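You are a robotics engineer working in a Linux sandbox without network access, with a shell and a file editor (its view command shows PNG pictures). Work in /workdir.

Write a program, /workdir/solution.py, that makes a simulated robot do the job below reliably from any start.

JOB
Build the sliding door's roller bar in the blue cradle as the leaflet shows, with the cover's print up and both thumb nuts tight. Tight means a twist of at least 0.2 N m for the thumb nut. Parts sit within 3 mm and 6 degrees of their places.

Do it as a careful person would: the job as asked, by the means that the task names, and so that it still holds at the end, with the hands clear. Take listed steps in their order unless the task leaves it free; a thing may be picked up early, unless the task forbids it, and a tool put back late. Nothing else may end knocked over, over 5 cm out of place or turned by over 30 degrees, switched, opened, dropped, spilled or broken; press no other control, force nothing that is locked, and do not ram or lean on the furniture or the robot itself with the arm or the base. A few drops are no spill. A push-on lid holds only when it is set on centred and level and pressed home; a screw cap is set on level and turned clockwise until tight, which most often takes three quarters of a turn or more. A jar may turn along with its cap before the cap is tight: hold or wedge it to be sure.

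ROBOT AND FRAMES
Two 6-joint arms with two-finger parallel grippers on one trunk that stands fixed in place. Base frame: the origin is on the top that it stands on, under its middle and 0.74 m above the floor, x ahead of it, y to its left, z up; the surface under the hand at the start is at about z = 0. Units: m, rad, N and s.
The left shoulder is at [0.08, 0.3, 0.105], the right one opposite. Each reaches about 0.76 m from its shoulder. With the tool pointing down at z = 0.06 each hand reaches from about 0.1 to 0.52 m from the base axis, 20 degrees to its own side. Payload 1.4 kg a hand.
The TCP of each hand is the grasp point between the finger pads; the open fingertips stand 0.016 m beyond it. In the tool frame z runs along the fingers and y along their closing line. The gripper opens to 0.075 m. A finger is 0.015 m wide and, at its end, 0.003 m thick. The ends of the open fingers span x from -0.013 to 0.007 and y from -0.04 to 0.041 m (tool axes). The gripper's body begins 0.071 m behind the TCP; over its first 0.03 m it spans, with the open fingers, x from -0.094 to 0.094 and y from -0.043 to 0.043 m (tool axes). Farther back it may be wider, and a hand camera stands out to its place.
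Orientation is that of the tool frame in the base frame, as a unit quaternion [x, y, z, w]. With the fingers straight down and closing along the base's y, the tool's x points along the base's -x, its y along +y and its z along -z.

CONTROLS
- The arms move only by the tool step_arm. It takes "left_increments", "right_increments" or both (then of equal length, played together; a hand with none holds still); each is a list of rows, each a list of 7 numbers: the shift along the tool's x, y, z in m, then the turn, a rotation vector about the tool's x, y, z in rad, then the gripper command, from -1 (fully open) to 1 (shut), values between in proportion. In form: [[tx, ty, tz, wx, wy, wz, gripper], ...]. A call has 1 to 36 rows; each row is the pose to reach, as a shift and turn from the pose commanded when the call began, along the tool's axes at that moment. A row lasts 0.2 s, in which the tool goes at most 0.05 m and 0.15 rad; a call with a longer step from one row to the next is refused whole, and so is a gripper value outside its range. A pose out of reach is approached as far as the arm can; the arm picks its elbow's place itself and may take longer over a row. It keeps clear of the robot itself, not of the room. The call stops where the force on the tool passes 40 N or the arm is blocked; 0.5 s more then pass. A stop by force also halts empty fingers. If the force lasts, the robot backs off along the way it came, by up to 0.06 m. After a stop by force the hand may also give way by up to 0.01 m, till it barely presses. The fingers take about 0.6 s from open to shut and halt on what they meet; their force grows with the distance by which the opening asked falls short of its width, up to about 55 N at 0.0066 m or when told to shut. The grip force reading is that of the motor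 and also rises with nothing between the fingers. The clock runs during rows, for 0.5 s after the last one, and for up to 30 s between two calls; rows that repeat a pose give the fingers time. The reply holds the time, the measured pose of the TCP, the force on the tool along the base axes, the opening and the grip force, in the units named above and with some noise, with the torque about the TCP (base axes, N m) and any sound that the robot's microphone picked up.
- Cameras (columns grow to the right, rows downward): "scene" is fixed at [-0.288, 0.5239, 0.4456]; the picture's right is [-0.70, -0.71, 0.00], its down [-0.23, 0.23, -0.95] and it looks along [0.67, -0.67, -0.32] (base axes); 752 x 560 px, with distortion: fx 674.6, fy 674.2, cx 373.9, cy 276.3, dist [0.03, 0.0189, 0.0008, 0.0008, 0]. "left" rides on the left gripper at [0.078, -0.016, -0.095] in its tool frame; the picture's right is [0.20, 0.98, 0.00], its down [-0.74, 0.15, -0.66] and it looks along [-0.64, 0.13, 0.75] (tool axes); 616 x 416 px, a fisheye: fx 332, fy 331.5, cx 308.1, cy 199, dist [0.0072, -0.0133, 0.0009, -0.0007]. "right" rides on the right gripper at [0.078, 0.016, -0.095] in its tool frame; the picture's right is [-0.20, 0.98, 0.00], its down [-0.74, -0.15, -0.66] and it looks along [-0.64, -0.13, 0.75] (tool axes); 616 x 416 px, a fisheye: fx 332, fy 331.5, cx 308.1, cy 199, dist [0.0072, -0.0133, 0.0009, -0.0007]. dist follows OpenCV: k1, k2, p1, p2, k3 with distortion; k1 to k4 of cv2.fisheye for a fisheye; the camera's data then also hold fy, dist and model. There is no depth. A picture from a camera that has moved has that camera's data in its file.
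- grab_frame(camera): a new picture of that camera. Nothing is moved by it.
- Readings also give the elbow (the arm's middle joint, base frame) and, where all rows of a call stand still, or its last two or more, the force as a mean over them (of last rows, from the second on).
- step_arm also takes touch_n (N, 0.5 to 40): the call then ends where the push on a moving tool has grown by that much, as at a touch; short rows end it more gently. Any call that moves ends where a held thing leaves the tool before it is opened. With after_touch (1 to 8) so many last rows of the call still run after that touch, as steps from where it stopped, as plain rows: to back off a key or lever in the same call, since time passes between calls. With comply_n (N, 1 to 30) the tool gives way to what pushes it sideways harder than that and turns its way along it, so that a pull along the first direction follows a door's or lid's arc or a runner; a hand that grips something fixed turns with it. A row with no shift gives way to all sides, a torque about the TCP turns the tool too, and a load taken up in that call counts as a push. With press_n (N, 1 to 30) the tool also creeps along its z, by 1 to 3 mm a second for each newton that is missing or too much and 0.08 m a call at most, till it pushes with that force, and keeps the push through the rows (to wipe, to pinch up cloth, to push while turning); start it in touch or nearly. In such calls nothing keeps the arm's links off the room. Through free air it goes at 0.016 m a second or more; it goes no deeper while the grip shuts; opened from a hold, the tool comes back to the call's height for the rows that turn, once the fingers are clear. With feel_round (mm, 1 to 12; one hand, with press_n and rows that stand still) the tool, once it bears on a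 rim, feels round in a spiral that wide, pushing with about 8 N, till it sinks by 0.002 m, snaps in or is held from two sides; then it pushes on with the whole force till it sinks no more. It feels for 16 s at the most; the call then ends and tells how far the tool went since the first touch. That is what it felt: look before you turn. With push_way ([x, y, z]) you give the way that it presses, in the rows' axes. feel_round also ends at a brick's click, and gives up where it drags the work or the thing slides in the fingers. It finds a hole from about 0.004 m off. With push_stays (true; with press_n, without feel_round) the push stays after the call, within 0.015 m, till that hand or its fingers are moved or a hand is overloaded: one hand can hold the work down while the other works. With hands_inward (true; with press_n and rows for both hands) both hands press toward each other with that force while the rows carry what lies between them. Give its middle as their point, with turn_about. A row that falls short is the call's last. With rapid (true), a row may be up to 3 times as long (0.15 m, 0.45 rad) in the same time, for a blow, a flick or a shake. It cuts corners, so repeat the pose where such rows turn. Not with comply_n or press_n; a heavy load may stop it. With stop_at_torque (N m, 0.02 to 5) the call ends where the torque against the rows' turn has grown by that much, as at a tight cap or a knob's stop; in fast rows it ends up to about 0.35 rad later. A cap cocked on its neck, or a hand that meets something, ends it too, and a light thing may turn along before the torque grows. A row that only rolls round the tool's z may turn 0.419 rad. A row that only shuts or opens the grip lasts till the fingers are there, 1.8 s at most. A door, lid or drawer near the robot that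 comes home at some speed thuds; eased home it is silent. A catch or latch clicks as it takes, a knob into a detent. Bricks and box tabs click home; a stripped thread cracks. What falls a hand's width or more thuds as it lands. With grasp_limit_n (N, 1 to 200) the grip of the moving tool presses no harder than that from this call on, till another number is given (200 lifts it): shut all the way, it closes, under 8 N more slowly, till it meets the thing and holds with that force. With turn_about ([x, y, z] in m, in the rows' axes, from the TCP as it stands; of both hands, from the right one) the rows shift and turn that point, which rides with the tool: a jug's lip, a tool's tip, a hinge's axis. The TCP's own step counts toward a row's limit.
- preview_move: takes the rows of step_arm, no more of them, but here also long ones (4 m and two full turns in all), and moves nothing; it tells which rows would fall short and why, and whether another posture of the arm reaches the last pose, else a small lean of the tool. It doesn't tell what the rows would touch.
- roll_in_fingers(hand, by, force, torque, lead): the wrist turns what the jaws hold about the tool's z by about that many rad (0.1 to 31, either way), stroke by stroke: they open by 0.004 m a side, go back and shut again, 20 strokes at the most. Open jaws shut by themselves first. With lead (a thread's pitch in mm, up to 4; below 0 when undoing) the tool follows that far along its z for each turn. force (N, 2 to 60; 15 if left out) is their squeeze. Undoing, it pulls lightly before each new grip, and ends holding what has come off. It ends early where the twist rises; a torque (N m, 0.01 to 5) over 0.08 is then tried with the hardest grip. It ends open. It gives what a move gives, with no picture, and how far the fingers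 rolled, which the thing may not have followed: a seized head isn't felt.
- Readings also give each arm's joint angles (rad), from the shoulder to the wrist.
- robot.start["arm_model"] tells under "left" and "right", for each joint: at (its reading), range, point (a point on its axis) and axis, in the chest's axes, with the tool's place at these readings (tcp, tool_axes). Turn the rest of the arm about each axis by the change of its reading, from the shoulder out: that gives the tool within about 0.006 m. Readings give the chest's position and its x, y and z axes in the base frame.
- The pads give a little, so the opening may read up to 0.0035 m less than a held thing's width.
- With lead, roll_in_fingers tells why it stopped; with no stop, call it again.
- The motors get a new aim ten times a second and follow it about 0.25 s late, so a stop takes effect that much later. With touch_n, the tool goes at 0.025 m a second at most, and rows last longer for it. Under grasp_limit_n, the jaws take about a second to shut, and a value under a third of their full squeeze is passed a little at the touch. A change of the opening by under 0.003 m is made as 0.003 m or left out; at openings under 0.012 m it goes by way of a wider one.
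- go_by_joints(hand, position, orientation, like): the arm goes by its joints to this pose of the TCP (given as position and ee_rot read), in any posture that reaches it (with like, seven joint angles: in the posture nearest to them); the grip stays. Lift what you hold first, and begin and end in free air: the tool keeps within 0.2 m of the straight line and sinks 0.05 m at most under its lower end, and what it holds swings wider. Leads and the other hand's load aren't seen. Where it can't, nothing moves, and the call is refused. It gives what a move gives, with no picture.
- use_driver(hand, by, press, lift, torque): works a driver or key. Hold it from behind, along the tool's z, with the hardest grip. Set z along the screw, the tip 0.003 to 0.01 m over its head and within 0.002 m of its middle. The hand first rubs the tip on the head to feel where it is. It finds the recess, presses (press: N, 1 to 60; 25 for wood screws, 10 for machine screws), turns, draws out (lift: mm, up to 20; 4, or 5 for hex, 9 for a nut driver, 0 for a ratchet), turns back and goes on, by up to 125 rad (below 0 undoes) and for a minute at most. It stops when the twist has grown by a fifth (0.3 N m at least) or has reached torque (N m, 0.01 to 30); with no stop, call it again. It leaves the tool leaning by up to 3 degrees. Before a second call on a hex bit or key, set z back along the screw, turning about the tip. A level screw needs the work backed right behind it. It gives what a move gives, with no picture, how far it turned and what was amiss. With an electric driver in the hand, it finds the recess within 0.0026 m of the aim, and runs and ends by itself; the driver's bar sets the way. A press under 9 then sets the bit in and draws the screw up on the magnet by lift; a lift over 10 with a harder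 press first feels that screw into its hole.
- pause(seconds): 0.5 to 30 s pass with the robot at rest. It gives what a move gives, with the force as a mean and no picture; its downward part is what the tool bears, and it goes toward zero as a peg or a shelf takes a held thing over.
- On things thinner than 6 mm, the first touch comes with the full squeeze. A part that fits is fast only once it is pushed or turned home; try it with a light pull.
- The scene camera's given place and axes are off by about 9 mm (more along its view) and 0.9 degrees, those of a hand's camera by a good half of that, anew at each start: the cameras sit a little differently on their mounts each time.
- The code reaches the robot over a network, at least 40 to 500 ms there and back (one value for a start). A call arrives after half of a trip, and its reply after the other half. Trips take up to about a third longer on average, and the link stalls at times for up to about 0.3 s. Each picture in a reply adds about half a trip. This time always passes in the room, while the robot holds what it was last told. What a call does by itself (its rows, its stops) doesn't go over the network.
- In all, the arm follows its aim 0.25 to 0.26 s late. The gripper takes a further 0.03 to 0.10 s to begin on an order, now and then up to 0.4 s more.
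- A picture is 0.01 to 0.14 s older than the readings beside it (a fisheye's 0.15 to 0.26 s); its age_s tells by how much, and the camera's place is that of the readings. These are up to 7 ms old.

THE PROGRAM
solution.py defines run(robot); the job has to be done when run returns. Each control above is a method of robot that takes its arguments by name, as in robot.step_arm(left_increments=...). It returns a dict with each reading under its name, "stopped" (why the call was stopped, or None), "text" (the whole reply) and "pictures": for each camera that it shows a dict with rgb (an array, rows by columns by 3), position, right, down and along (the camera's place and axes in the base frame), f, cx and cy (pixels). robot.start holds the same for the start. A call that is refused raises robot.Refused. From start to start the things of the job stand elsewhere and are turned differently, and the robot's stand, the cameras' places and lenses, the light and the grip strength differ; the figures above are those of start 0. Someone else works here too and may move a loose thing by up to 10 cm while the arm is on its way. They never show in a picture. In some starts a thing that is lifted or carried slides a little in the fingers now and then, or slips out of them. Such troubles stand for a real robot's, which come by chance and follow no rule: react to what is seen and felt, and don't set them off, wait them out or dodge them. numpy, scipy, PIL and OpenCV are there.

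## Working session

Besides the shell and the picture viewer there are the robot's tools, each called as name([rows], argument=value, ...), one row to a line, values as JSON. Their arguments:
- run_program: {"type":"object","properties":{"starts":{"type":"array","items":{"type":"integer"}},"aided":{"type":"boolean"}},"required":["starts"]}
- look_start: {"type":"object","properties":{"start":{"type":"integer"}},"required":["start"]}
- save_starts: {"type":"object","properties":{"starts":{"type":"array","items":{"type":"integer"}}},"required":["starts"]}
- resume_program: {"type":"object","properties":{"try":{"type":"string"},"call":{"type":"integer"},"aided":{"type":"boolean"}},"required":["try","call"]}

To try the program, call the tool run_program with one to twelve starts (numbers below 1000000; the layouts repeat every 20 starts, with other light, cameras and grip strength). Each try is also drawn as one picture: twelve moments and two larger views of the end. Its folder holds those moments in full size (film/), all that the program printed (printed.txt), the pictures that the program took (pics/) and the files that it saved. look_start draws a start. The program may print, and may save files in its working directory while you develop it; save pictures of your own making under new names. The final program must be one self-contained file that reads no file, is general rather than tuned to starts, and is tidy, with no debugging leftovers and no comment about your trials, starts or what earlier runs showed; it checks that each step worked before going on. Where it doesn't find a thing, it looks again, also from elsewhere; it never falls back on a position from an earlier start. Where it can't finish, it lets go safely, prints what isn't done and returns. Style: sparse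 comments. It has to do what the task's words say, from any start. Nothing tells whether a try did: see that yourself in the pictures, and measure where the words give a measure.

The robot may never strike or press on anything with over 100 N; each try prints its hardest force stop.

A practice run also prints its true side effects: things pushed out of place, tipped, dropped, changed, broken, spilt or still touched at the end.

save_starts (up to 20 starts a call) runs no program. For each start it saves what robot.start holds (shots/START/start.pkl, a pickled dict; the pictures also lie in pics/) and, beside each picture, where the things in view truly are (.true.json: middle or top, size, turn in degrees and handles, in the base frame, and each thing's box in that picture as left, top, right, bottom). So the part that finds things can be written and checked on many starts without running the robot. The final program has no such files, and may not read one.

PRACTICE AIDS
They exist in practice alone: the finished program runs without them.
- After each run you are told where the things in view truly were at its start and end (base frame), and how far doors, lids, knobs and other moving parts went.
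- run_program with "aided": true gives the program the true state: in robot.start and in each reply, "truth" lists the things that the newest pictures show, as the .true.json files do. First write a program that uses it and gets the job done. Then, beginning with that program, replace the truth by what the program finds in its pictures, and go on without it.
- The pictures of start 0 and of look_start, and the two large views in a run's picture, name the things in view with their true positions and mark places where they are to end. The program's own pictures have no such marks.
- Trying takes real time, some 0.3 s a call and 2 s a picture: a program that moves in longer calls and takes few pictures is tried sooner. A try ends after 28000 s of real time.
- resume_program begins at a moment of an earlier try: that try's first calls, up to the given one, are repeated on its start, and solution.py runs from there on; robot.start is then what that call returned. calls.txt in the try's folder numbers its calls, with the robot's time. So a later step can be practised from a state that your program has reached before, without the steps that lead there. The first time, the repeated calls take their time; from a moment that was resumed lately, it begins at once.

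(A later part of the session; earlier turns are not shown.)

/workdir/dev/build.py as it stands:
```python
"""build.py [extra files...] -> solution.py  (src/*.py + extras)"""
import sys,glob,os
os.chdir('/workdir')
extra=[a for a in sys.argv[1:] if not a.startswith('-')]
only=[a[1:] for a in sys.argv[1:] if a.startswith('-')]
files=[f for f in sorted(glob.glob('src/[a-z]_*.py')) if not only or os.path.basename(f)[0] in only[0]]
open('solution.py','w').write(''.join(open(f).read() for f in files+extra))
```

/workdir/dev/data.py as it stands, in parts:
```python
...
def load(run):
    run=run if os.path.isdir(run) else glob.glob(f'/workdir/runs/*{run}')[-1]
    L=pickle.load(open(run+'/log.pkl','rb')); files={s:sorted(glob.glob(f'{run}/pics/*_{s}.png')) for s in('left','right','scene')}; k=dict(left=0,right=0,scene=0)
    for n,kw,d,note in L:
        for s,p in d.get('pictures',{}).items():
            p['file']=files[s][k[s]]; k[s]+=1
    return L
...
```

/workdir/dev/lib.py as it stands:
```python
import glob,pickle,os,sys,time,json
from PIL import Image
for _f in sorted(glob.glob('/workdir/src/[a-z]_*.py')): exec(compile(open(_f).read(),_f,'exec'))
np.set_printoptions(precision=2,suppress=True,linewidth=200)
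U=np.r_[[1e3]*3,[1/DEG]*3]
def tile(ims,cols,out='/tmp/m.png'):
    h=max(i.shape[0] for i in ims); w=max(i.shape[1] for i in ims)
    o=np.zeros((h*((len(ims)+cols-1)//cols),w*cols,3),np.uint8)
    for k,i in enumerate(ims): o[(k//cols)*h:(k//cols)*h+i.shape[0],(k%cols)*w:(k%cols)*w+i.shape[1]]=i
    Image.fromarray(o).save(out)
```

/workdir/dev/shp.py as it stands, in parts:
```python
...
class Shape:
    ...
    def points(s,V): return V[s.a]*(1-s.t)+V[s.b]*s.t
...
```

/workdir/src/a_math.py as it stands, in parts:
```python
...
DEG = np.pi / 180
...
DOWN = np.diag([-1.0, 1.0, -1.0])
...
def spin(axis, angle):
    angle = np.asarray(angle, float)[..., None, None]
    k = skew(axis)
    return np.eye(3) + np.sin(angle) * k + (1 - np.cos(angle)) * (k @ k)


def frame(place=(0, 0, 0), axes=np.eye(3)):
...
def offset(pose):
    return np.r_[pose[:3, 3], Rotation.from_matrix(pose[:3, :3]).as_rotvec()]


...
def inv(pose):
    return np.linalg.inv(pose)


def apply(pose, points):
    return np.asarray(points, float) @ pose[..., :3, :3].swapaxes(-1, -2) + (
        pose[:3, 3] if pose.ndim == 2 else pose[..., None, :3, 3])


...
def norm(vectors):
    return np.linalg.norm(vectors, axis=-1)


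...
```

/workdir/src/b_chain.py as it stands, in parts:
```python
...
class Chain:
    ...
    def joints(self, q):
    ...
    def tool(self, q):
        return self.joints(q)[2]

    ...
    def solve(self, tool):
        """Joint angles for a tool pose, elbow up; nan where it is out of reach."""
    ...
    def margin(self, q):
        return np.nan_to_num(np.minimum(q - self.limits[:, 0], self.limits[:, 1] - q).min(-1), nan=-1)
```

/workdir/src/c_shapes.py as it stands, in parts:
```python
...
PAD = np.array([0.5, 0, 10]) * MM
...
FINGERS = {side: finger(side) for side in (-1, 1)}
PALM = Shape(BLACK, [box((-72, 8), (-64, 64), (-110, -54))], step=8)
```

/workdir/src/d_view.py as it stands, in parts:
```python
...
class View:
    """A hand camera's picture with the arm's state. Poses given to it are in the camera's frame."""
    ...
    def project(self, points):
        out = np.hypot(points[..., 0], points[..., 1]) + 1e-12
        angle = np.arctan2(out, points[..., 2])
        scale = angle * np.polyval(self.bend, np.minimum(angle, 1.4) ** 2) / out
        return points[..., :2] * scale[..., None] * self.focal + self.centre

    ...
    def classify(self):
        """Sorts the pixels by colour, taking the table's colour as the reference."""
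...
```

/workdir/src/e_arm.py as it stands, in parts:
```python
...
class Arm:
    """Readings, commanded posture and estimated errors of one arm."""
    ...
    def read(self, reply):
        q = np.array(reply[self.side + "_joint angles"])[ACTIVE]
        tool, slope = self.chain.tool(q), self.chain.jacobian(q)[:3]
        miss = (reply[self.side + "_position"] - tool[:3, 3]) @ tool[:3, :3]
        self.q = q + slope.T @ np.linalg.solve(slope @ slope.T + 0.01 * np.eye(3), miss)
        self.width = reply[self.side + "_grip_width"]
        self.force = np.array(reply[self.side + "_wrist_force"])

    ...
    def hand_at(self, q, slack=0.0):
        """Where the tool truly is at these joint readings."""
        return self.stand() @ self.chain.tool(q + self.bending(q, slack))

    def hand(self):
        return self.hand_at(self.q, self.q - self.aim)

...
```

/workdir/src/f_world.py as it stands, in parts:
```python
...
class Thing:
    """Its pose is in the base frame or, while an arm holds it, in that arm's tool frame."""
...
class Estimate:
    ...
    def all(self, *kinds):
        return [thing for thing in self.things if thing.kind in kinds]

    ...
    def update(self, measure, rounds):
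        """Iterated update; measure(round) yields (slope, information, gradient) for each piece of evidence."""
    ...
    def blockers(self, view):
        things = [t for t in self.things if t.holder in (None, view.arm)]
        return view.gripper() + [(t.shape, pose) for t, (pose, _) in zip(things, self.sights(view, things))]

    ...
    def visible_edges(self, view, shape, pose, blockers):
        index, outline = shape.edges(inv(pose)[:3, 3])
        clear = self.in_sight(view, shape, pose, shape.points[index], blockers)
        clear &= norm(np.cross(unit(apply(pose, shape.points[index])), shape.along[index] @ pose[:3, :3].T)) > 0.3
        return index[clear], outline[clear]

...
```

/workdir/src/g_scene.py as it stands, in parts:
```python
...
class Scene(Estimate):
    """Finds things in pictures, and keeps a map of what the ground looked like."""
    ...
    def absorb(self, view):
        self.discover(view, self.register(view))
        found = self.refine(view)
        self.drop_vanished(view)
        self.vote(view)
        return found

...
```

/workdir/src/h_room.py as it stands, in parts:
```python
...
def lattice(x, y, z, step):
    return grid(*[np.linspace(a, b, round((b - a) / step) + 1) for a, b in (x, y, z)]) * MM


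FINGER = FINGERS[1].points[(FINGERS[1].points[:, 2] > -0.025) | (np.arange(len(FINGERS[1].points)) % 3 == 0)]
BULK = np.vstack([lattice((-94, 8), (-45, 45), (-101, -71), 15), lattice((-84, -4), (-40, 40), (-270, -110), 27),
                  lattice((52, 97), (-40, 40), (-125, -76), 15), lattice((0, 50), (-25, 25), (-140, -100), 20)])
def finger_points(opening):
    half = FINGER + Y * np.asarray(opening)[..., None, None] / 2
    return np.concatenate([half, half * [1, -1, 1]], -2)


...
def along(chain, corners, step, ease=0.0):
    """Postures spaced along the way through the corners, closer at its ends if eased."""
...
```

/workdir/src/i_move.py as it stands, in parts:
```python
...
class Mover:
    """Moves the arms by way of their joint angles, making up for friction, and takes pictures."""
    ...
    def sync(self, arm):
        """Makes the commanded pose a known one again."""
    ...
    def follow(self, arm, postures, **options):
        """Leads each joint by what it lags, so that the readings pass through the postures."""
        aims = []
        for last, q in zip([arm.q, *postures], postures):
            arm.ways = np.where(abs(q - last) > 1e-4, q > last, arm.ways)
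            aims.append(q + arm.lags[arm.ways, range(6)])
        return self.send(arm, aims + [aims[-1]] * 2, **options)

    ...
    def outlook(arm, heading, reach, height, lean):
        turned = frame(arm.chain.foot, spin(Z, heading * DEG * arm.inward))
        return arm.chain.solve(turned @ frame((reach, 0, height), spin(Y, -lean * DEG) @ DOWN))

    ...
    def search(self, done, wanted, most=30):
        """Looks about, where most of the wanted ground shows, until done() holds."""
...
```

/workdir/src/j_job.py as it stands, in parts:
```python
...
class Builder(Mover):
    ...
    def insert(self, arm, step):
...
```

```bash
cd /workdir && cat > dev/moves.py <<'E'
"""moves.py run : changes in the truth over the calls"""
import pickle,sys,numpy as np
SH={'axle plate':'plate','cover plate':'cover','flanged bush':'bush','grooved wheel':'wheel','spacer sleeve':'spacer','end buffer':'buffer','track guide':'guide','thumb nut':'nut'}
def moves(run,lo=0,hi=10**6,low=True):
    L=pickle.load(open(run+'/log.pkl','rb')); K=[]
    for i,(n,kw,d) in enumerate(L):
        if n not in('start','grab_frame'): continue
        for t in d.get('truth') or []:
            c=np.array(t['centre'])*1e3; same=[k for k in K if k[0]==t['name'] and np.linalg.norm(k[1]-c)<2.5]
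            if same: continue
            K.append((t['name'],c))
            if i and lo<=i<=hi and (not low or t['foot_top_z'][0]<0.004): print('#%d'%i,SH.get(t['name'],t['name']),c.round().astype(int),'yaw',t['yaw'],'tilt',t['tilt'],'foot',t['foot_top_z'][0])
if __name__=='__main__': a=sys.argv; moves(a[1],*map(int,a[2:]))
E
cat > dev/snap.py <<'E'
"""snap helpers: state(run,call) -> (scene, view) as before that picture was absorbed"""
import sys; sys.path.insert(0,'/workdir/dev')
from lib import *
_C={}
def snaps(run):
    if run not in _C:
        f=open(run+'/snaps.pkl','rb'); S=[]
        while True:
            try: S.append(pickle.load(f))
            except Exception: break
        _C[run]=S,pickle.load(open(run+'/log.pkl','rb'))
    return _C[run]
def pic(run,call,side):
    return np.array(Image.open('%s/pics/%03d_%s.png'%(run,call,side)).convert('RGB'))
def state(run,call):
    S,L=snaps(run); c,side,k,b=[s for s in S if s[0]==call][-1]; d=pickle.loads(b)
    arms=[Arm(L[0][2],s) for s in('left','right')]; W=Scene(arms); A={a.side:a for a in arms}
    for a,x in zip(arms,d['arms']): vars(a).update(x)
    W.cov=d['cov'].astype(float)
    for x in d['things']:
        t=Thing(x['kind'],x['pose']); vars(t).update(x); t.holder=A.get(x['holder']); W.things.append(t)
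        if t.holder: t.holder.held=t
    v=View.__new__(View); vars(v).update(d['view']); v.arm=A[side]; v.rgb=pic(run,call,side); v.classify(); return W,v
def overlay(W,v,scale=3,at=None,half=(100,70),dots=True):
    im=cv2.resize(np.ascontiguousarray(v.rgb),None,fx=scale,fy=scale,interpolation=cv2.INTER_CUBIC); B=W.blockers(v)
    for sh,T in B if dots else []:
        i,o=W.visible_edges(v,sh,T,B)
        for (u,w),oo in zip(v.project(apply(T,sh.points[i])),o):
            if oo or sh not in(PALM,*FINGERS.values()): cv2.circle(im,(int(((u+.5)*scale-.5)*16),int(((w+.5)*scale-.5)*16)),max(12,5*scale),(0,255,0) if oo else (255,0,255),-1,cv2.LINE_AA,4)
    if at is not None:
        u,w=np.clip(v.project(apply(inv(v.pose),at)),half,v.corner-half).astype(int); im=im[(w-half[1])*scale:(w+half[1])*scale,(u-half[0])*scale:(u+half[0])*scale]
    return np.ascontiguousarray(im[::-1,::-1])
def tcp(v): return apply(v.arm.hand_at(v.q,v.slack),PAD)
if __name__=='__main__':
    a=sys.argv; run=a[1]; scale=int(a[2]); ims=[]; raw='raw' in a
    for c in [x for x in a[3:] if x.isdigit()]:
        W,v=state(run,int(c)); f=W.absorb(v); print(c,{t.kind:round(x,2) for t,x in f.items()})
        ims.append(overlay(W,v,scale,tcp(v) if scale>1 else None,(320//scale,220//scale),not raw))
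    tile(ims,2)
E
for s in 18 10 3; do echo == $s; python3 dev/moves.py runs/011_start$s; done; rm -f /tmp/m.png; python3 dev/snap.py runs/011_start18 6 61 70 76 103 110 116
```

```text
== 18
#8 wheel [ 161 -344    6] yaw 159.0 tilt 0 foot 0.0
#45 buffer [300 129   8] yaw -72.0 tilt 0 foot 0.0
#78 bush [200  60   8] yaw -165.0 tilt 0 foot 0.0
#129 bush [149 -47   8] yaw -35.0 tilt 0 foot 0.0
#147 bush [249  74   8] yaw -3.0 tilt 0 foot 0.0
#159 bush [ 98 -47   8] yaw -63.0 tilt 0 foot 0.0
#172 bush [249 -27   8] yaw -17.0 tilt 0 foot 0.0
== 10
#6 bush [167 121   8] yaw -39.0 tilt 0 foot 0.0
== 3
#8 guide [  94 -149    8] yaw -154.0 tilt 0 foot 0.0
61 {'bush': np.float64(0.53), 'nut': np.float64(0.0), 'spacer': np.float64(0.09), 'buffer': np.float64(0.0), 'wheel': np.float64(0.67), 'cradle': np.float64(0.07), 'plate': np.float64(0.08), 'cover': np.float64(0.13), 'guide': np.float64(0.19)}Traceback (most recent call last):
  File "/workdir/dev/snap.py", line 37, in <module>
    W,v=state(run,int(c)); f=W.absorb(v); print(c,{t.kind:round(x,2) for t,x in f.items()})
        ~~~~~^^^^^^^^^^^^
  File "/workdir/dev/snap.py", line 23, in state
    v=View.__new__(View); vars(v).update(d['view']); v.arm=A[side]; v.rgb=pic(run,call,side); v.classify(); return W,v
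                                                                          ~~~^^^^^^^^^^^^^^^
  File "/workdir/dev/snap.py", line 14, in pic
    return np.array(Image.open('%s/pics/%03d_%s.png'%(run,call,side)).convert('RGB'))
                    ~~~~~~~~~~^^^^^^^^^^^^^^^^^^^^^^^^^^^^^^^^^^^^^^^
    fp = builtins.open(filename, "rb")
FileNotFoundError: [Errno 2] No such file or directory: 'runs/011_start18/pics/070_right.png'
```

```bash
cd /workdir && ls runs/011_start18/pics/*.png | xargs -n1 basename | tr '\n' ' '; echo; sed -n '1,12p;40,50p' runs/011_start18/calls.txt; python3 -c "
import pickle
L=pickle.load(open('runs/011_start18/log.pkl','rb')); print([(i,d.get('taken')) for i,(n,k,d) in enumerate(L) if n=='grab_frame'][:30]); print(L[39][2]['text'])"
```

```text
000_left.png 000_right.png 000_scene.png 008_left.png 010_left.png 013_left.png 015_left.png 018_left.png 020_left.png 023_left.png 025_left.png 028_right.png 030_right.png 033_right.png 035_right.png 038_right.png 040_right.png 043_right.png 045_right.png 050_right.png 058_right.png 061_right.png 063_right.png 066_right.png 068_right.png 071_right.png 075_right.png 078_right.png 087_right.png 089_right.png 092_right.png 096_right.png 099_right.png 101_right.png 107_right.png 110_right.png 112_right.png 114_right.png 117_right.png 119_right.png 123_right.png 126_right.png 128_right.png 134_right.png 136_right.png 139_right.png 143_right.png 147_left.png 153_left.png 158_left.png 160_left.png 163_left.png 165_left.png 167_left.png 173_left.png 178_left.png 181_left.png 186_left.png 192_left.png 194_left.png 201_left.png 206_left.png 208_left.png 214_left.png 219_left.png 221_left.png 
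1 0.8 s go_by_joints
2 4.2 s step_arm
3 5.1 s go_by_joints
4 8.5 s step_arm
5 11.3 s step_arm
6 11.4 s grab_frame
7 15.2 s step_arm
8 15.4 s grab_frame
9 19.2 s step_arm
10 19.3 s grab_frame
11 23.8 s step_arm
12 23.9 s grab_frame
40 94.8 s step_arm
41 96.0 s step_arm
42 98.2 s step_arm
43 106.1 s step_arm
44 109.3 s step_arm
45 109.4 s grab_frame
46 112.7 s step_arm
47 112.8 s grab_frame
48 116.3 s step_arm
49 116.4 s grab_frame
50 119.8 s step_arm
[(6, ''), (8, ''), (10, ''), (12, ''), (14, ''), (16, ''), (18, ''), (20, ''), (22, ''), (24, ''), (26, ''), (28, ''), (30, ''), (32, ''), (34, ''), (36, ''), (39, ''), (45, ''), (47, ''), (49, ''), (51, ''), (53, ''), (55, ''), (59, ''), (61, ''), (68, ''), (70, ''), (72, ''), (76, ''), (78, '')]
taken
```

```bash
cd /workdir && python3 - <<'E'
s=open('dev/snap.py').read()
s=s.replace("""def pic(run,call,side):
    return np.array(Image.open('%s/pics/%03d_%s.png'%(run,call,side)).convert('RGB'))""","""def pic(run,k,side):
    return np.array(Image.open(sorted(glob.glob('%s/pics/*_%s.png'%(run,side)),key=lambda f:int(f.split('/')[-1].split('_')[0]))[k]).convert('RGB'))""").replace("pic(run,call,side); v.cl","pic(run,k,side); v.cl").replace("{t.kind:round(x,2) for t,x in f.items()}","' '.join('%s:%.2f'%(t.kind,x) for t,x in f.items())")
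open('dev/snap.py','w').write(s)
E
rm -f /tmp/m.png; python3 dev/snap.py runs/011_start18 6 61 70 76 103 110 116
```

```text
61 bush:0.97 bush:0.92 nut:0.95 bush:0.68 spacer:1.00 buffer:0.07 wheel:0.93 cradle:0.97 plate:0.89 cover:0.97 buffer:0.94
70 bush:1.00 bush:0.81 guide:1.00 spacer:1.00 buffer:1.00 cradle:0.95 plate:0.71 buffer:1.00
76 bush:0.95 bush:0.95 nut:1.00 bush:0.70 guide:1.00 buffer:1.00 cradle:0.94 plate:0.78 buffer:0.97
103 bush:0.88 buffer:1.00 cradle:0.95 plate:0.98 buffer:1.00 bush:0.67
110 bush:0.72 bush:0.83 guide:1.00 wheel:0.00 cradle:1.00 plate:0.82 cover:0.97 bush:0.86
116 bush:0.83 bush:0.87 wheel:0.00 cradle:1.00 plate:0.68 cover:0.97 bush:0.55 nut:0.94
```

View /tmp/m.png

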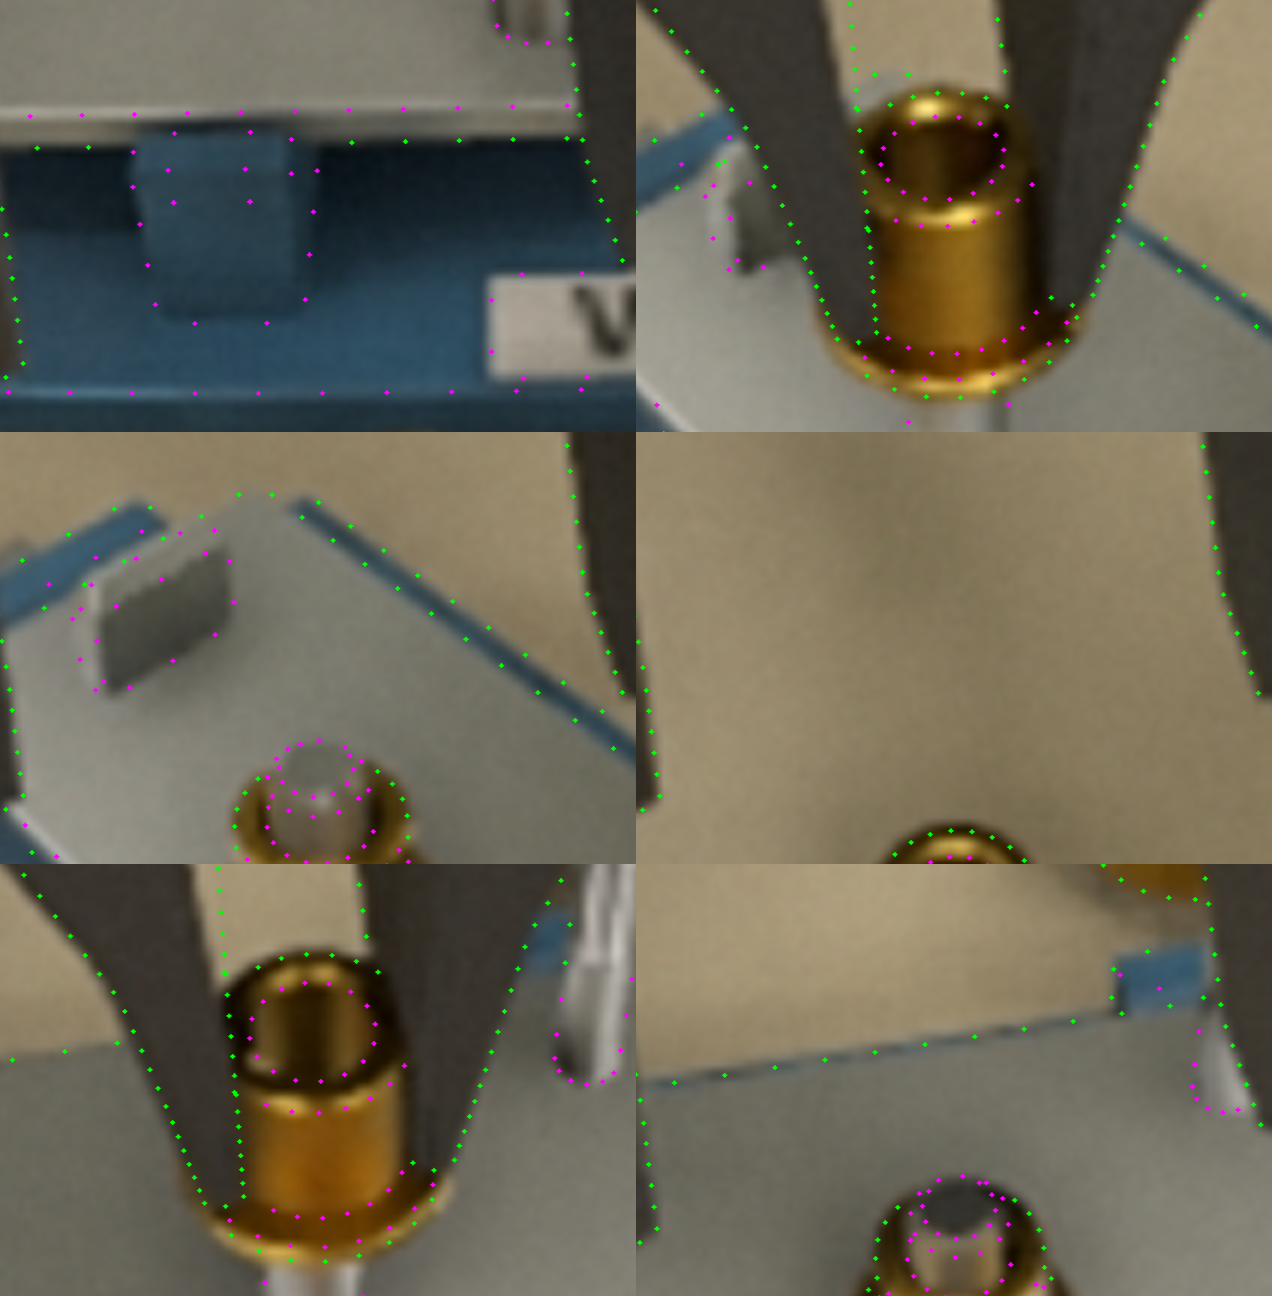

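```bash
cd /workdir && cat > dev/close.py <<'E'
"""close.py scale kind run:call ... : crops on the nearest thing of that kind, after absorbing"""
from snap import *
a=sys.argv; scale=int(a[1]); kind=a[2]; ims=[]
for x in a[3:]:
    run,c=x.split(':'); W,v=state('runs/'+run,int(c)); f=W.absorb(v)
    pose=lambda t: v.arm.hand_at(v.q,v.slack)@t.pose if t.holder else t.pose
    t=min(W.all(kind),key=lambda t:norm(pose(t)[:3,3]-tcp(v))); print(x,round(f.get(t,0),2),end='; ')
    ims.append(overlay(W,v,scale,apply(pose(t),t.shape.middle),(210//scale,200//scale)))
tile(ims,3)
E
rm -f /tmp/m.png; python3 dev/close.py 7 bush 011_start18:61 011_start18:80 011_start18:103 011_start18:119 011_start18:116 011_start10:89 011_start10:108 011_start3:90 011_start3:107
```

```text
011_start18:61 0.68; 011_start18:80 0.67; 011_start18:103 0.67; 011_start18:119 0.6; 011_start18:116 0.55; 011_start10:89 0.73; 011_start10:108 0.47; 011_start3:90 0.74; 011_start3:107 0.56; 
```

View /tmp/m.png

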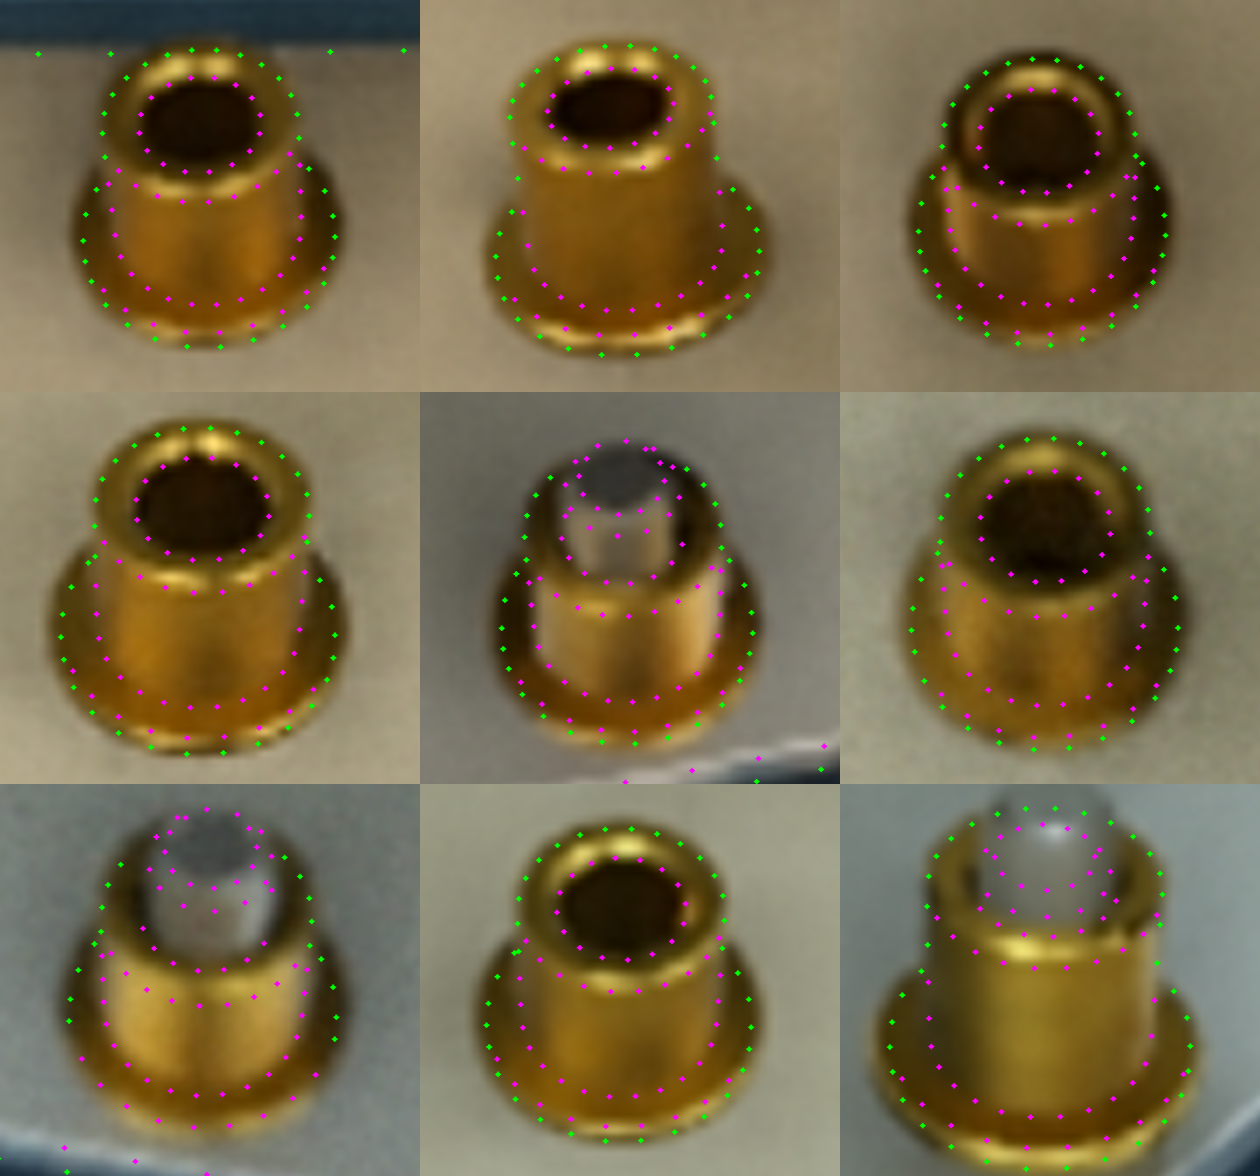

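```bash
cd /workdir
cat > dev/x_prev.py <<'E'

import pickle
def run(robot):
    M=Mover(robot); out=[]
    for arm in M.arms:
        M.sync(arm); q=M.outlook(arm,0,0.3,0.1,0); M.follow(arm,along(arm.chain,np.array([arm.q,q]),0.03,0.7)[1:])
    for arm in M.arms:
        T0=arm.chain.tool(arm.aim)
        def ask(tag,Ts):
            Ts=np.array(Ts); q=arm.chain.solve(Ts); ok=arm.chain.margin(q)>0.02
            n=len(ok) if ok.all() else np.argmin(ok)
            if n<2: return
            rows=[[*offset(inv(T0)@T).tolist(),-0.2] for T in Ts[:n]]
            try: r=robot.preview_move(**{arm.side+'_increments':rows})['text']
            except robot.Refused as e: r='REF '+str(e)
            out.append((arm.side,tag,Ts[:n],r))
        for z in (0.02,0.06):
          for pitch in (-20,0,18):
            for roll in (-110,-90,-60,-30,0,30,60,90,110):
                if arm.side=='right' and (z>0.03 or pitch): continue
                ask(('base',z,pitch,roll),[frame(arm.chain.foot+(r,0,z),spin(Z,roll*DEG)@spin(Y,-pitch*DEG)@DOWN) for r in np.arange(0.24,0.062,-0.005)])
        for roll in (-90,-45,0,45,90):
            for r in (0.2,0.3,0.4):
                ask(('pole',r,roll),[frame(arm.chain.foot,spin(Z,h*DEG*arm.inward))@frame((r,0,0.02),spin(Z,roll*DEG)@DOWN) for h in np.arange(55,126,2)])
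    pickle.dump(out,open('prev.pkl','wb')); print(len(out)); print(out[0][3][:900])
E
python3 dev/build.py dev/x_prev.py
```

```text
(no output)
```

run_program(starts=[10], aided=true)

```text
start 10: the program ran to its end; ended at 29 s after 97 calls; force stops 0; side effects: none; picture: runs/012_start10/film.png
truly, at the start (base frame, m): axle plate middle [0.347, 0.535, 0.029], turned -118.0 degrees; flanged bush middle [0.148, 0.284, 0.008], turned 55.0 degrees; grooved wheel middle [0.141, -0.166, 0.006], turned -39.0 degrees; flanged bush middle [0.163, 0.18, 0.008], turned 4.0 degrees; grooved wheel middle [0.185, -0.298, 0.006], turned -77.0 degrees; grooved wheel middle [0.325, -0.215, 0.006], turned -34.0 degrees; flanged bush middle [0.26, 0.392, 0.008], turned 47.0 degrees; grooved wheel middle [0.225, -0.12, 0.006], turned -133.0 degrees; spacer sleeve middle [0.209, 0.153, 0.008], turned -91.0 degrees; end buffer middle [0.253, 0.535, 0.008], turned -104.0 degrees; spacer sleeve middle [0.21, 0.394, 0.008], turned -80.0 degrees; end buffer middle [0.383, 0.597, 0.008], turned -121.0 degrees; track guide middle [0.244, 0.253, 0.008], turned 151.0 degrees; cover plate middle [0.46, -0.081, 0.016], turned -93.0 degrees; thumb nut middle [0.101, 0.013, 0.007], turned -140.0 degrees; thumb nut middle [0.219, 0.073, 0.007], turned -4.0 degrees
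truly, at the end (base frame, m): axle plate middle [0.347, 0.535, 0.029], turned -118.0 degrees; flanged bush middle [0.148, 0.284, 0.008], turned 55.0 degrees; grooved wheel middle [0.141, -0.166, 0.006], turned -39.0 degrees; flanged bush middle [0.163, 0.18, 0.008], turned 4.0 degrees; grooved wheel middle [0.185, -0.298, 0.006], turned -77.0 degrees; grooved wheel middle [0.325, -0.215, 0.006], turned -34.0 degrees; flanged bush middle [0.26, 0.392, 0.008], turned 47.0 degrees; grooved wheel middle [0.225, -0.12, 0.006], turned -133.0 degrees; spacer sleeve middle [0.209, 0.153, 0.008], turned -91.0 degrees; end buffer middle [0.253, 0.535, 0.008], turned -104.0 degrees; spacer sleeve middle [0.21, 0.394, 0.008], turned -80.0 degrees; end buffer middle [0.383, 0.597, 0.008], turned -121.0 degrees; track guide middle [0.244, 0.253, 0.008], turned 151.0 degrees; cover plate middle [0.46, -0.081, 0.016], turned -93.0 degrees; thumb nut middle [0.101, 0.013, 0.007], turned -140.0 degrees; thumb nut middle [0.219, 0.073, 0.007], turned -4.0 degrees
93
left hand would fall short: row 22, 23, 24, 25, 26, 27, 28, 29, 30, 31, 32, 33, 34, 35, 36 (row 22: the arm would meet the robot's body; short by 0.006 m and 0.0 rad; no clear posture reaches the last pose from here)
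```

```bash
cd /workdir && cat > dev/t15.py <<'E'
from lib import *
import re
O=pickle.load(open('runs/012_start10/prev.pkl','rb')); L=pickle.load(open('runs/011_start10/log.pkl','rb')); A={s:Arm(L[0][2],s) for s in('left','right')}
for side,tag,Ts,r in O:
    m=re.search(r'\(row (\d+): ([^;]*)',r); a=A[side]
    if m:
        k=int(m.group(1))-1; T=Ts[k]; P=apply(T,np.vstack([BULK,finger_points(.045)]))
        c=a.chain.foot if tag[0]=='base' else np.zeros(3)
        d=norm((P-c)[:,:2]); j=d.argmin()
        print(side[0],tag,'r %.3f'%norm((T[:3,3]-c)[:2]),'near %.3f z %.3f'%(d[j],P[j,2]),m.group(2)[14:40])
    else: print(side[0],tag,'free to r %.3f'%norm((Ts[-1][:3,3]-(a.chain.foot if tag[0]=='base' else 0))[:2]),len(Ts))
E
python3 dev/t15.py | paste - - | column -t -s$'\t' | cut -c1-190
```

```text
bash: column: command not found
```

```bash
cd /workdir && python3 dev/t15.py | sed 's/np.float64//g' | paste - - | cut -c1-190
```

```text
l ('base', 0.02, -20, -110) r 0.135 near 0.079 z 0.063 meet the robot's body	l ('base', 0.02, -20, -90) r 0.115 near 0.069 z 0.073 meet the robot's body
l ('base', 0.02, -20, -60) r 0.100 near 0.047 z 0.119 meet the robot's body	l ('base', 0.02, -20, -30) r 0.125 near 0.049 z 0.125 meet the robot's body
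l ('base', 0.02, -20, 0) r 0.120 near 0.055 z 0.125 meet the robot's body	l ('base', 0.02, -20, 30) r 0.070 near 0.005 z 0.140 meet the robot's body
l ('base', 0.02, -20, 60) r 0.085 near 0.034 z 0.150 meet the robot's body	l ('base', 0.02, -20, 90) r 0.120 near 0.074 z 0.073 meet the robot's body
l ('base', 0.02, -20, 110) r 0.135 near 0.079 z 0.063 meet the robot's body	l ('base', 0.02, 0, -110) r 0.135 near 0.079 z 0.075 meet the robot's body
l ('base', 0.02, 0, -90) r 0.125 near 0.077 z 0.075 meet the robot's body	l ('base', 0.02, 0, -60) r 0.115 near 0.060 z 0.145 meet the robot's body
l ('base', 0.02, 0, -30) r 0.150 near 0.048 z 0.145 meet the robot's body	l ('base', 0.02, 0, 0) r 0.160 near 0.064 z 0.145 meet the robot's body
l ('base', 0.02, 0, 30) r 0.100 near 0.011 z 0.145 meet the robot's body	l ('base', 0.02, 0, 60) r 0.115 near 0.060 z 0.145 meet the robot's body
l ('base', 0.02, 0, 90) r 0.125 near 0.077 z 0.075 meet the robot's body	l ('base', 0.02, 0, 110) r 0.135 near 0.079 z 0.075 meet the robot's body
l ('base', 0.02, 18, -110) r 0.135 near 0.079 z 0.092 meet the robot's body	l ('base', 0.02, 18, -90) r 0.125 near 0.077 z 0.079 meet the robot's body
l ('base', 0.02, 18, -60) r 0.125 near 0.068 z 0.114 meet the robot's body	l ('base', 0.02, 18, -30) r 0.170 near 0.048 z 0.109 meet the robot's body
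l ('base', 0.02, 18, 0) r 0.195 near 0.065 z 0.109 meet the robot's body	l ('base', 0.02, 18, 30) r 0.115 near 0.018 z 0.067 meet the robot's body
l ('base', 0.02, 18, 60) r 0.125 near 0.068 z 0.114 meet the robot's body	l ('base', 0.02, 18, 90) r 0.125 near 0.077 z 0.079 meet the robot's body
l ('base', 0.02, 18, 110) r 0.135 near 0.079 z 0.092 meet the robot's body	l ('base', 0.06, -20, -110) r 0.135 near 0.079 z 0.103 meet the robot's body
l ('base', 0.06, -20, -90) r 0.120 near 0.074 z 0.113 meet the robot's body	l ('base', 0.06, -20, -60) r 0.100 near 0.047 z 0.159 meet the robot's body
l ('base', 0.06, -20, -30) r 0.100 near 0.024 z 0.165 meet the robot's body	l ('base', 0.06, -20, 0) r 0.100 near 0.036 z 0.165 meet the robot's body
l ('base', 0.06, -20, 30) r 0.065 near 0.008 z 0.195 meet the robot's body	l ('base', 0.06, -20, 60) r 0.100 near 0.047 z 0.159 meet the robot's body
l ('base', 0.06, -20, 90) r 0.120 near 0.074 z 0.113 meet the robot's body	l ('base', 0.06, -20, 110) r 0.135 near 0.079 z 0.103 meet the robot's body
l ('base', 0.06, 0, -110) r 0.135 near 0.079 z 0.115 meet the robot's body	l ('base', 0.06, 0, -90) r 0.125 near 0.077 z 0.115 meet the robot's body
l ('base', 0.06, 0, -60) r 0.115 near 0.060 z 0.185 meet the robot's body	l ('base', 0.06, 0, -30) r 0.135 near 0.034 z 0.185 meet the robot's body
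l ('base', 0.06, 0, 0) r 0.140 near 0.044 z 0.185 meet the robot's body	l ('base', 0.06, 0, 30) r 0.080 near 0.002 z 0.185 meet the robot's body
l ('base', 0.06, 0, 60) r 0.115 near 0.060 z 0.185 meet the robot's body	l ('base', 0.06, 0, 90) r 0.125 near 0.077 z 0.115 meet the robot's body
l ('base', 0.06, 0, 110) r 0.135 near 0.079 z 0.115 meet the robot's body	l ('base', 0.06, 18, -110) r 0.125 near 0.069 z 0.132 meet the robot's body
l ('base', 0.06, 18, -90) r 0.125 near 0.077 z 0.119 meet the robot's body	l ('base', 0.06, 18, -60) r 0.130 near 0.072 z 0.154 meet the robot's body
l ('base', 0.06, 18, -30) r 0.160 near 0.041 z 0.149 meet the robot's body	l ('base', 0.06, 18, 0) r 0.185 near 0.055 z 0.149 meet the robot's body
l ('base', 0.06, 18, 30) r 0.095 near 0.008 z 0.147 meet the robot's body	l ('base', 0.06, 18, 60) r 0.125 near 0.068 z 0.154 meet the robot's body
l ('base', 0.06, 18, 90) r 0.125 near 0.077 z 0.119 meet the robot's body	l ('base', 0.06, 18, 110) r 0.125 near 0.069 z 0.132 meet the robot's body
l ('pole', 0.2, -90) r 0.143 near 0.044 z 0.121 meet the robot's body	l ('pole', 0.3, -90) r 0.128 near 0.032 z 0.121 meet the robot's body
l ('pole', 0.4, -90) r 0.113 near 0.051 z 0.075 meet the robot's body	l ('pole', 0.2, -45) r 0.122 near 0.027 z 0.121 meet the robot's body
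l ('pole', 0.3, -45) r 0.117 near 0.047 z 0.075 meet the robot's body	l ('pole', 0.4, -45) r 0.095 near 0.021 z 0.145 meet the robot's body
l ('pole', 0.2, 0) r 0.127 near 0.041 z 0.121 meet the robot's body	l ('pole', 0.3, 0) r 0.096 near 0.048 z 0.075 meet the robot's body
l ('pole', 0.4, 0) r 0.102 near 0.007 z 0.145 meet the robot's body	l ('pole', 0.2, 45) r 0.109 near 0.049 z 0.075 meet the robot's body
l ('pole', 0.3, 45) r 0.076 near 0.011 z 0.145 meet the robot's body	l ('pole', 0.4, 45) r 0.111 near 0.065 z 0.075 meet the robot's body
l ('pole', 0.2, 90) r 0.106 near 0.058 z 0.075 meet the robot's body	l ('pole', 0.3, 90) r 0.086 near 0.004 z 0.145 meet the robot's body
l ('pole', 0.4, 90) r 0.098 near 0.051 z 0.075 meet the robot's body	r ('base', 0.02, 0, -110) r 0.135 near 0.079 z 0.075 meet the robot's body
r ('base', 0.02, 0, -90) r 0.125 near 0.077 z 0.075 meet the robot's body	r ('base', 0.02, 0, -60) r 0.110 near 0.055 z 0.145 meet the robot's body
r ('base', 0.02, 0, -30) r 0.100 near 0.011 z 0.145 meet the robot's body	r ('base', 0.02, 0, 0) r 0.160 near 0.064 z 0.145 meet the robot's body
r ('base', 0.02, 0, 30) r 0.150 near 0.048 z 0.145 meet the robot's body	r ('base', 0.02, 0, 60) r 0.115 near 0.060 z 0.145 meet the robot's body
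r ('base', 0.02, 0, 90) r 0.125 near 0.077 z 0.075 meet the robot's body	r ('base', 0.02, 0, 110) r 0.135 near 0.079 z 0.075 meet the robot's body
r ('pole', 0.2, -90) r 0.109 near 0.057 z 0.075 meet the robot's body	r ('pole', 0.3, -90) r 0.086 near 0.004 z 0.145 meet the robot's body
r ('pole', 0.4, -90) r 0.101 near 0.056 z 0.075 meet the robot's body	r ('pole', 0.2, -45) r 0.110 near 0.049 z 0.075 meet the robot's body
r ('pole', 0.3, -45) r 0.076 near 0.012 z 0.145 meet the robot's body	r ('pole', 0.4, -45) r 0.111 near 0.065 z 0.075 meet the robot's body
r ('pole', 0.2, 0) r 0.127 near 0.041 z 0.121 meet the robot's body	r ('pole', 0.3, 0) r 0.096 near 0.048 z 0.075 meet the robot's body
r ('pole', 0.4, 0) r 0.101 near 0.007 z 0.145 meet the robot's body	r ('pole', 0.2, 45) r 0.123 near 0.028 z 0.121 meet the robot's body
r ('pole', 0.3, 45) r 0.117 near 0.046 z 0.075 meet the robot's body	r ('pole', 0.4, 45) r 0.094 near 0.021 z 0.145 meet the robot's body
r ('pole', 0.2, 90) r 0.137 near 0.044 z 0.121 meet the robot's body	r ('pole', 0.3, 90) r 0.128 near 0.032 z 0.121 meet the robot's body
r ('pole', 0.4, 90) r 0.113 near 0.051 z 0.075 meet the robot's body	
```

```bash
cd /workdir && cat > dev/t16.py <<'E'
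from lib import *
ims=[]
for st in (0,9,1):
    S=pickle.load(open('shots/%d/start.pkl'%st,'rb')); p=S['pictures']['scene']
    R=np.array([p['right'],p['down'],p['along']]); K=np.array([[p['f'],0,p['cx']],[0,p['fy'],p['cy']],[0,0,1]])
    pr=lambda P: cv2.projectPoints((P-p['position'])@R.T,np.zeros(3),np.zeros(3),K,np.array(p['dist']))[0][:,0]
    for s in('left','right'):
        a=Arm(S,s); T=a.hand(); c=pr(apply(T,[[0,0,-0.09]]))[0].astype(int); c=np.clip(c,70,[680,490])
        im=np.ascontiguousarray(p['rgb'][c[1]-70:c[1]+70,c[0]-70:c[0]+70]); im=cv2.resize((255*(im/255.)**0.55).astype(np.uint8),None,fx=3,fy=3,interpolation=cv2.INTER_CUBIC)
        for u in (pr(apply(T,np.array([a.camera[:3,3],[0,0,0]])))-c+70.5)*3: cv2.circle(im,tuple(u.astype(int)),3,(255,0,0),-1)
        ims.append(im)
tile(ims,3)
E
rm -f /tmp/m.png; python3 dev/t16.py
```

```text
(no output)
```

View /tmp/m.png

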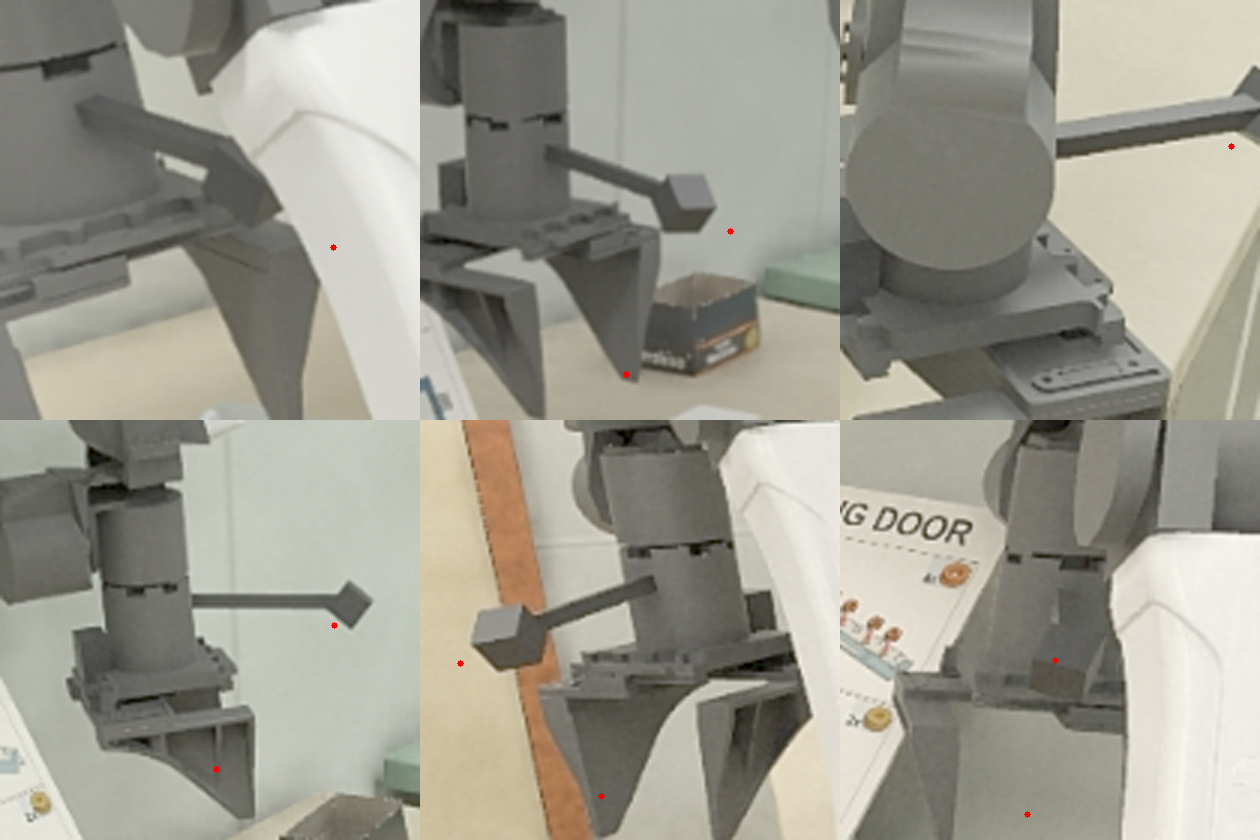

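```bash
cd /workdir && cat > dev/t15.py <<'E'
from lib import *
import re
O=pickle.load(open('runs/012_start10/prev.pkl','rb')); L=pickle.load(open('runs/011_start10/log.pkl','rb')); A={s:Arm(L[0][2],s) for s in('left','right')}
BODY=np.vstack([lattice((-75,-5),(-45,45),(-90,-71),15),lattice((-70,-6),(-32,32),(-270,-110),32)])
rows=[]
for side,tag,Ts,r in O:
    m=re.search(r'\(row (\d+): ([^;]*)',r); a=A[side]
    if not m: continue
    k=int(m.group(1))-1; T=Ts[k]; cam=apply(a.camera,lattice((-11,11),(-11,11),(-27,-5),22))
    q=a.chain.solve(T); J=a.chain.joints(q)[1]
    def d(P,a_,b_):
        t=np.clip((P-a_)@(b_-a_)/((b_-a_)@(b_-a_)),0,1); return norm(P-a_-t[:,None]*(b_-a_)).min()*1e3
    sh=J[1].copy(); el=J[2]
    if tag[0]=='base': print(side[0],tag[1:],' '.join('%3d'%d(apply(T,P),*s) for P in(BODY,cam) for s in((a.chain.foot,a.chain.foot+Z*.06),(sh,el))),end=' | ' if tag[3]%3 or tag[3] in(-90,-60,0,30,90) else '\n')
    else: rows.append([round(d(apply(T,P),np.zeros(3),Z*.2)) for P in(BODY,cam)])
print(); print(rows); print(J*1e3)
c=A['left'].chain
for p in (41,45,48,50,52,55):
    r=np.arange(0.6,0.78,0.001); ax=spin(Y,-p*DEG)@DOWN; tip=0.005-(FINGER@ax[2]).min()
    T=frame(c.foot+np.c_[r,0*r,0*r+tip]-(ax@PAD)*[1,1,0],ax); m=c.margin(c.solve(T)); cam=apply(A['left'].camera,lattice((-11,11),(-11,11),(-27,-5),22))
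    print(p,'rmax',r[m>0.0].max(),r[m>0.1].max(),r[m>0.2].max(),'cam z',apply(T[0],cam)[:,2].min().round(4),c.solve(T)[m>0][-1])
E
python3 dev/t15.py
```

```text
l (0.02, -20, -110)  83  63 150 121 | l (0.02, -20, -90)  79  59 124  88 | l (0.02, -20, -60)  92  72  94  51 | l (0.02, -20, -30) 140 120 101  38
l (0.02, -20, 0) 151 130 101  37 | l (0.02, -20, 30)  93  72  88  39 | l (0.02, -20, 60)  80  60 112  72
l (0.02, -20, 90)  84  63 154 122 | l (0.02, -20, 110)  83  63 175 147 | l (0.02, 0, -110)  87  62 167 142 | l (0.02, 0, -90)  85  61 137 112 | l (0.02, 0, -60)  88  63  91  68 | l (0.02, 0, -30) 141 118  81  40
l (0.02, 0, 0) 167 145  87  40 | l (0.02, 0, 30)  96  73  77  50 | l (0.02, 0, 60)  88  63 123  97
l (0.02, 0, 90)  85  61 162 138 | l (0.02, 0, 110)  87  62 189 164 | l (0.02, 18, -110)  94  63 180 160 | l (0.02, 18, -90)  86  60 145 125 | l (0.02, 18, -60)  83  54  94  78 | l (0.02, 18, -30) 138 111  64  44
l (0.02, 18, 0) 178 146  70  45 | l (0.02, 18, 30)  88  59  69  55 | l (0.02, 18, 60)  83  54 125 106
l (0.02, 18, 90)  86  60 169 149 | l (0.02, 18, 110)  94  63 202 180 | l (0.06, -20, -110)  98  64 176 131 | l (0.06, -20, -90) 103  64 154 100 | l (0.06, -20, -60) 110  72 128  55 | l (0.06, -20, -30) 132  98 122  27
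l (0.06, -20, 0) 144 110 125  30 | l (0.06, -20, 30) 107  68 123  40 | l (0.06, -20, 60) 110  72 150  90
l (0.06, -20, 90) 103  64 179 130 | l (0.06, -20, 110)  98  64 197 158 | l (0.06, 0, -110) 108  67 186 153 | l (0.06, 0, -90) 107  66 157 123 | l (0.06, 0, -60) 109  68 118  76 | l (0.06, 0, -30) 142 107 103  40
l (0.06, 0, 0) 161 127 104  36 | l (0.06, 0, 30) 102  61 105  51 | l (0.06, 0, 60) 109  68 144 107
l (0.06, 0, 90) 107  66 182 149 | l (0.06, 0, 110) 108  67 207 174 | l (0.06, 18, -110) 111  66 186 156 | l (0.06, 18, -90) 107  66 157 130 | l (0.06, 18, -60) 107  67 112  86 | l (0.06, 18, -30) 143 109  83  43
l (0.06, 18, 0) 181 148  88  41 | l (0.06, 18, 30)  94  54  86  58 | l (0.06, 18, 60) 104  63 140 111
l (0.06, 18, 90) 107  66 182 152 | l (0.06, 18, 110) 111  66 205 175 | r (0.02, 0, -110)  87  62 190 165 | r (0.02, 0, -90)  85  61 163 139 | r (0.02, 0, -60)  84  58 120  94 | r (0.02, 0, -30)  96  73  77  50
r (0.02, 0, 0) 167 145  86  39 | r (0.02, 0, 30) 141 118  81  39 | r (0.02, 0, 60)  88  63  91  68
r (0.02, 0, 90)  85  61 138 113 | r (0.02, 0, 110)  87  62 167 143 | 
[[56, 209], [51, 195], [55, 144], [46, 195], [49, 155], [80, 33], [45, 174], [53, 92], [101, 4], [52, 139], [61, 28], [72, 118], [61, 105], [91, 14], [57, 112], [60, 128], [91, 14], [64, 108], [53, 140], [61, 29], [72, 118], [45, 175], [53, 93], [101, 5], [47, 197], [49, 156], [79, 33], [52, 203], [51, 197], [54, 145]]
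[[  59.9  -300.2    63.9 ]
 [  57.34 -280.36  104.8 ]
 [  39.66 -141.91  328.92]
 [   8.85   98.9   260.3 ]
 [   3.9   138.04  186.29]
 [   8.85   98.9   151.09]]
41 rmax 0.651 0.651 0.651 cam z 0.031 [-0.    1.31  0.26  0.85  1.57 -0.  ]
45 rmax 0.668 0.668 0.668 cam z 0.0216 [-0.    1.31  0.3   0.74  1.57 -0.  ]
48 rmax 0.68 0.68 0.68 cam z 0.0145 [-0.    1.31  0.35  0.65  1.57 -0.  ]
50 rmax 0.6880000000000001 0.6880000000000001 0.6880000000000001 cam z 0.0097 [-0.    1.31  0.35  0.6   1.57 -0.  ]
52 rmax 0.6960000000000001 0.6960000000000001 0.6960000000000001 cam z 0.0041 [-0.    1.33  0.34  0.56  1.57 -0.  ]
55 rmax 0.7080000000000001 0.7080000000000001 0.7080000000000001 cam z -0.0041 [-0.    1.38  0.27  0.53  1.57 -0.  ]
```

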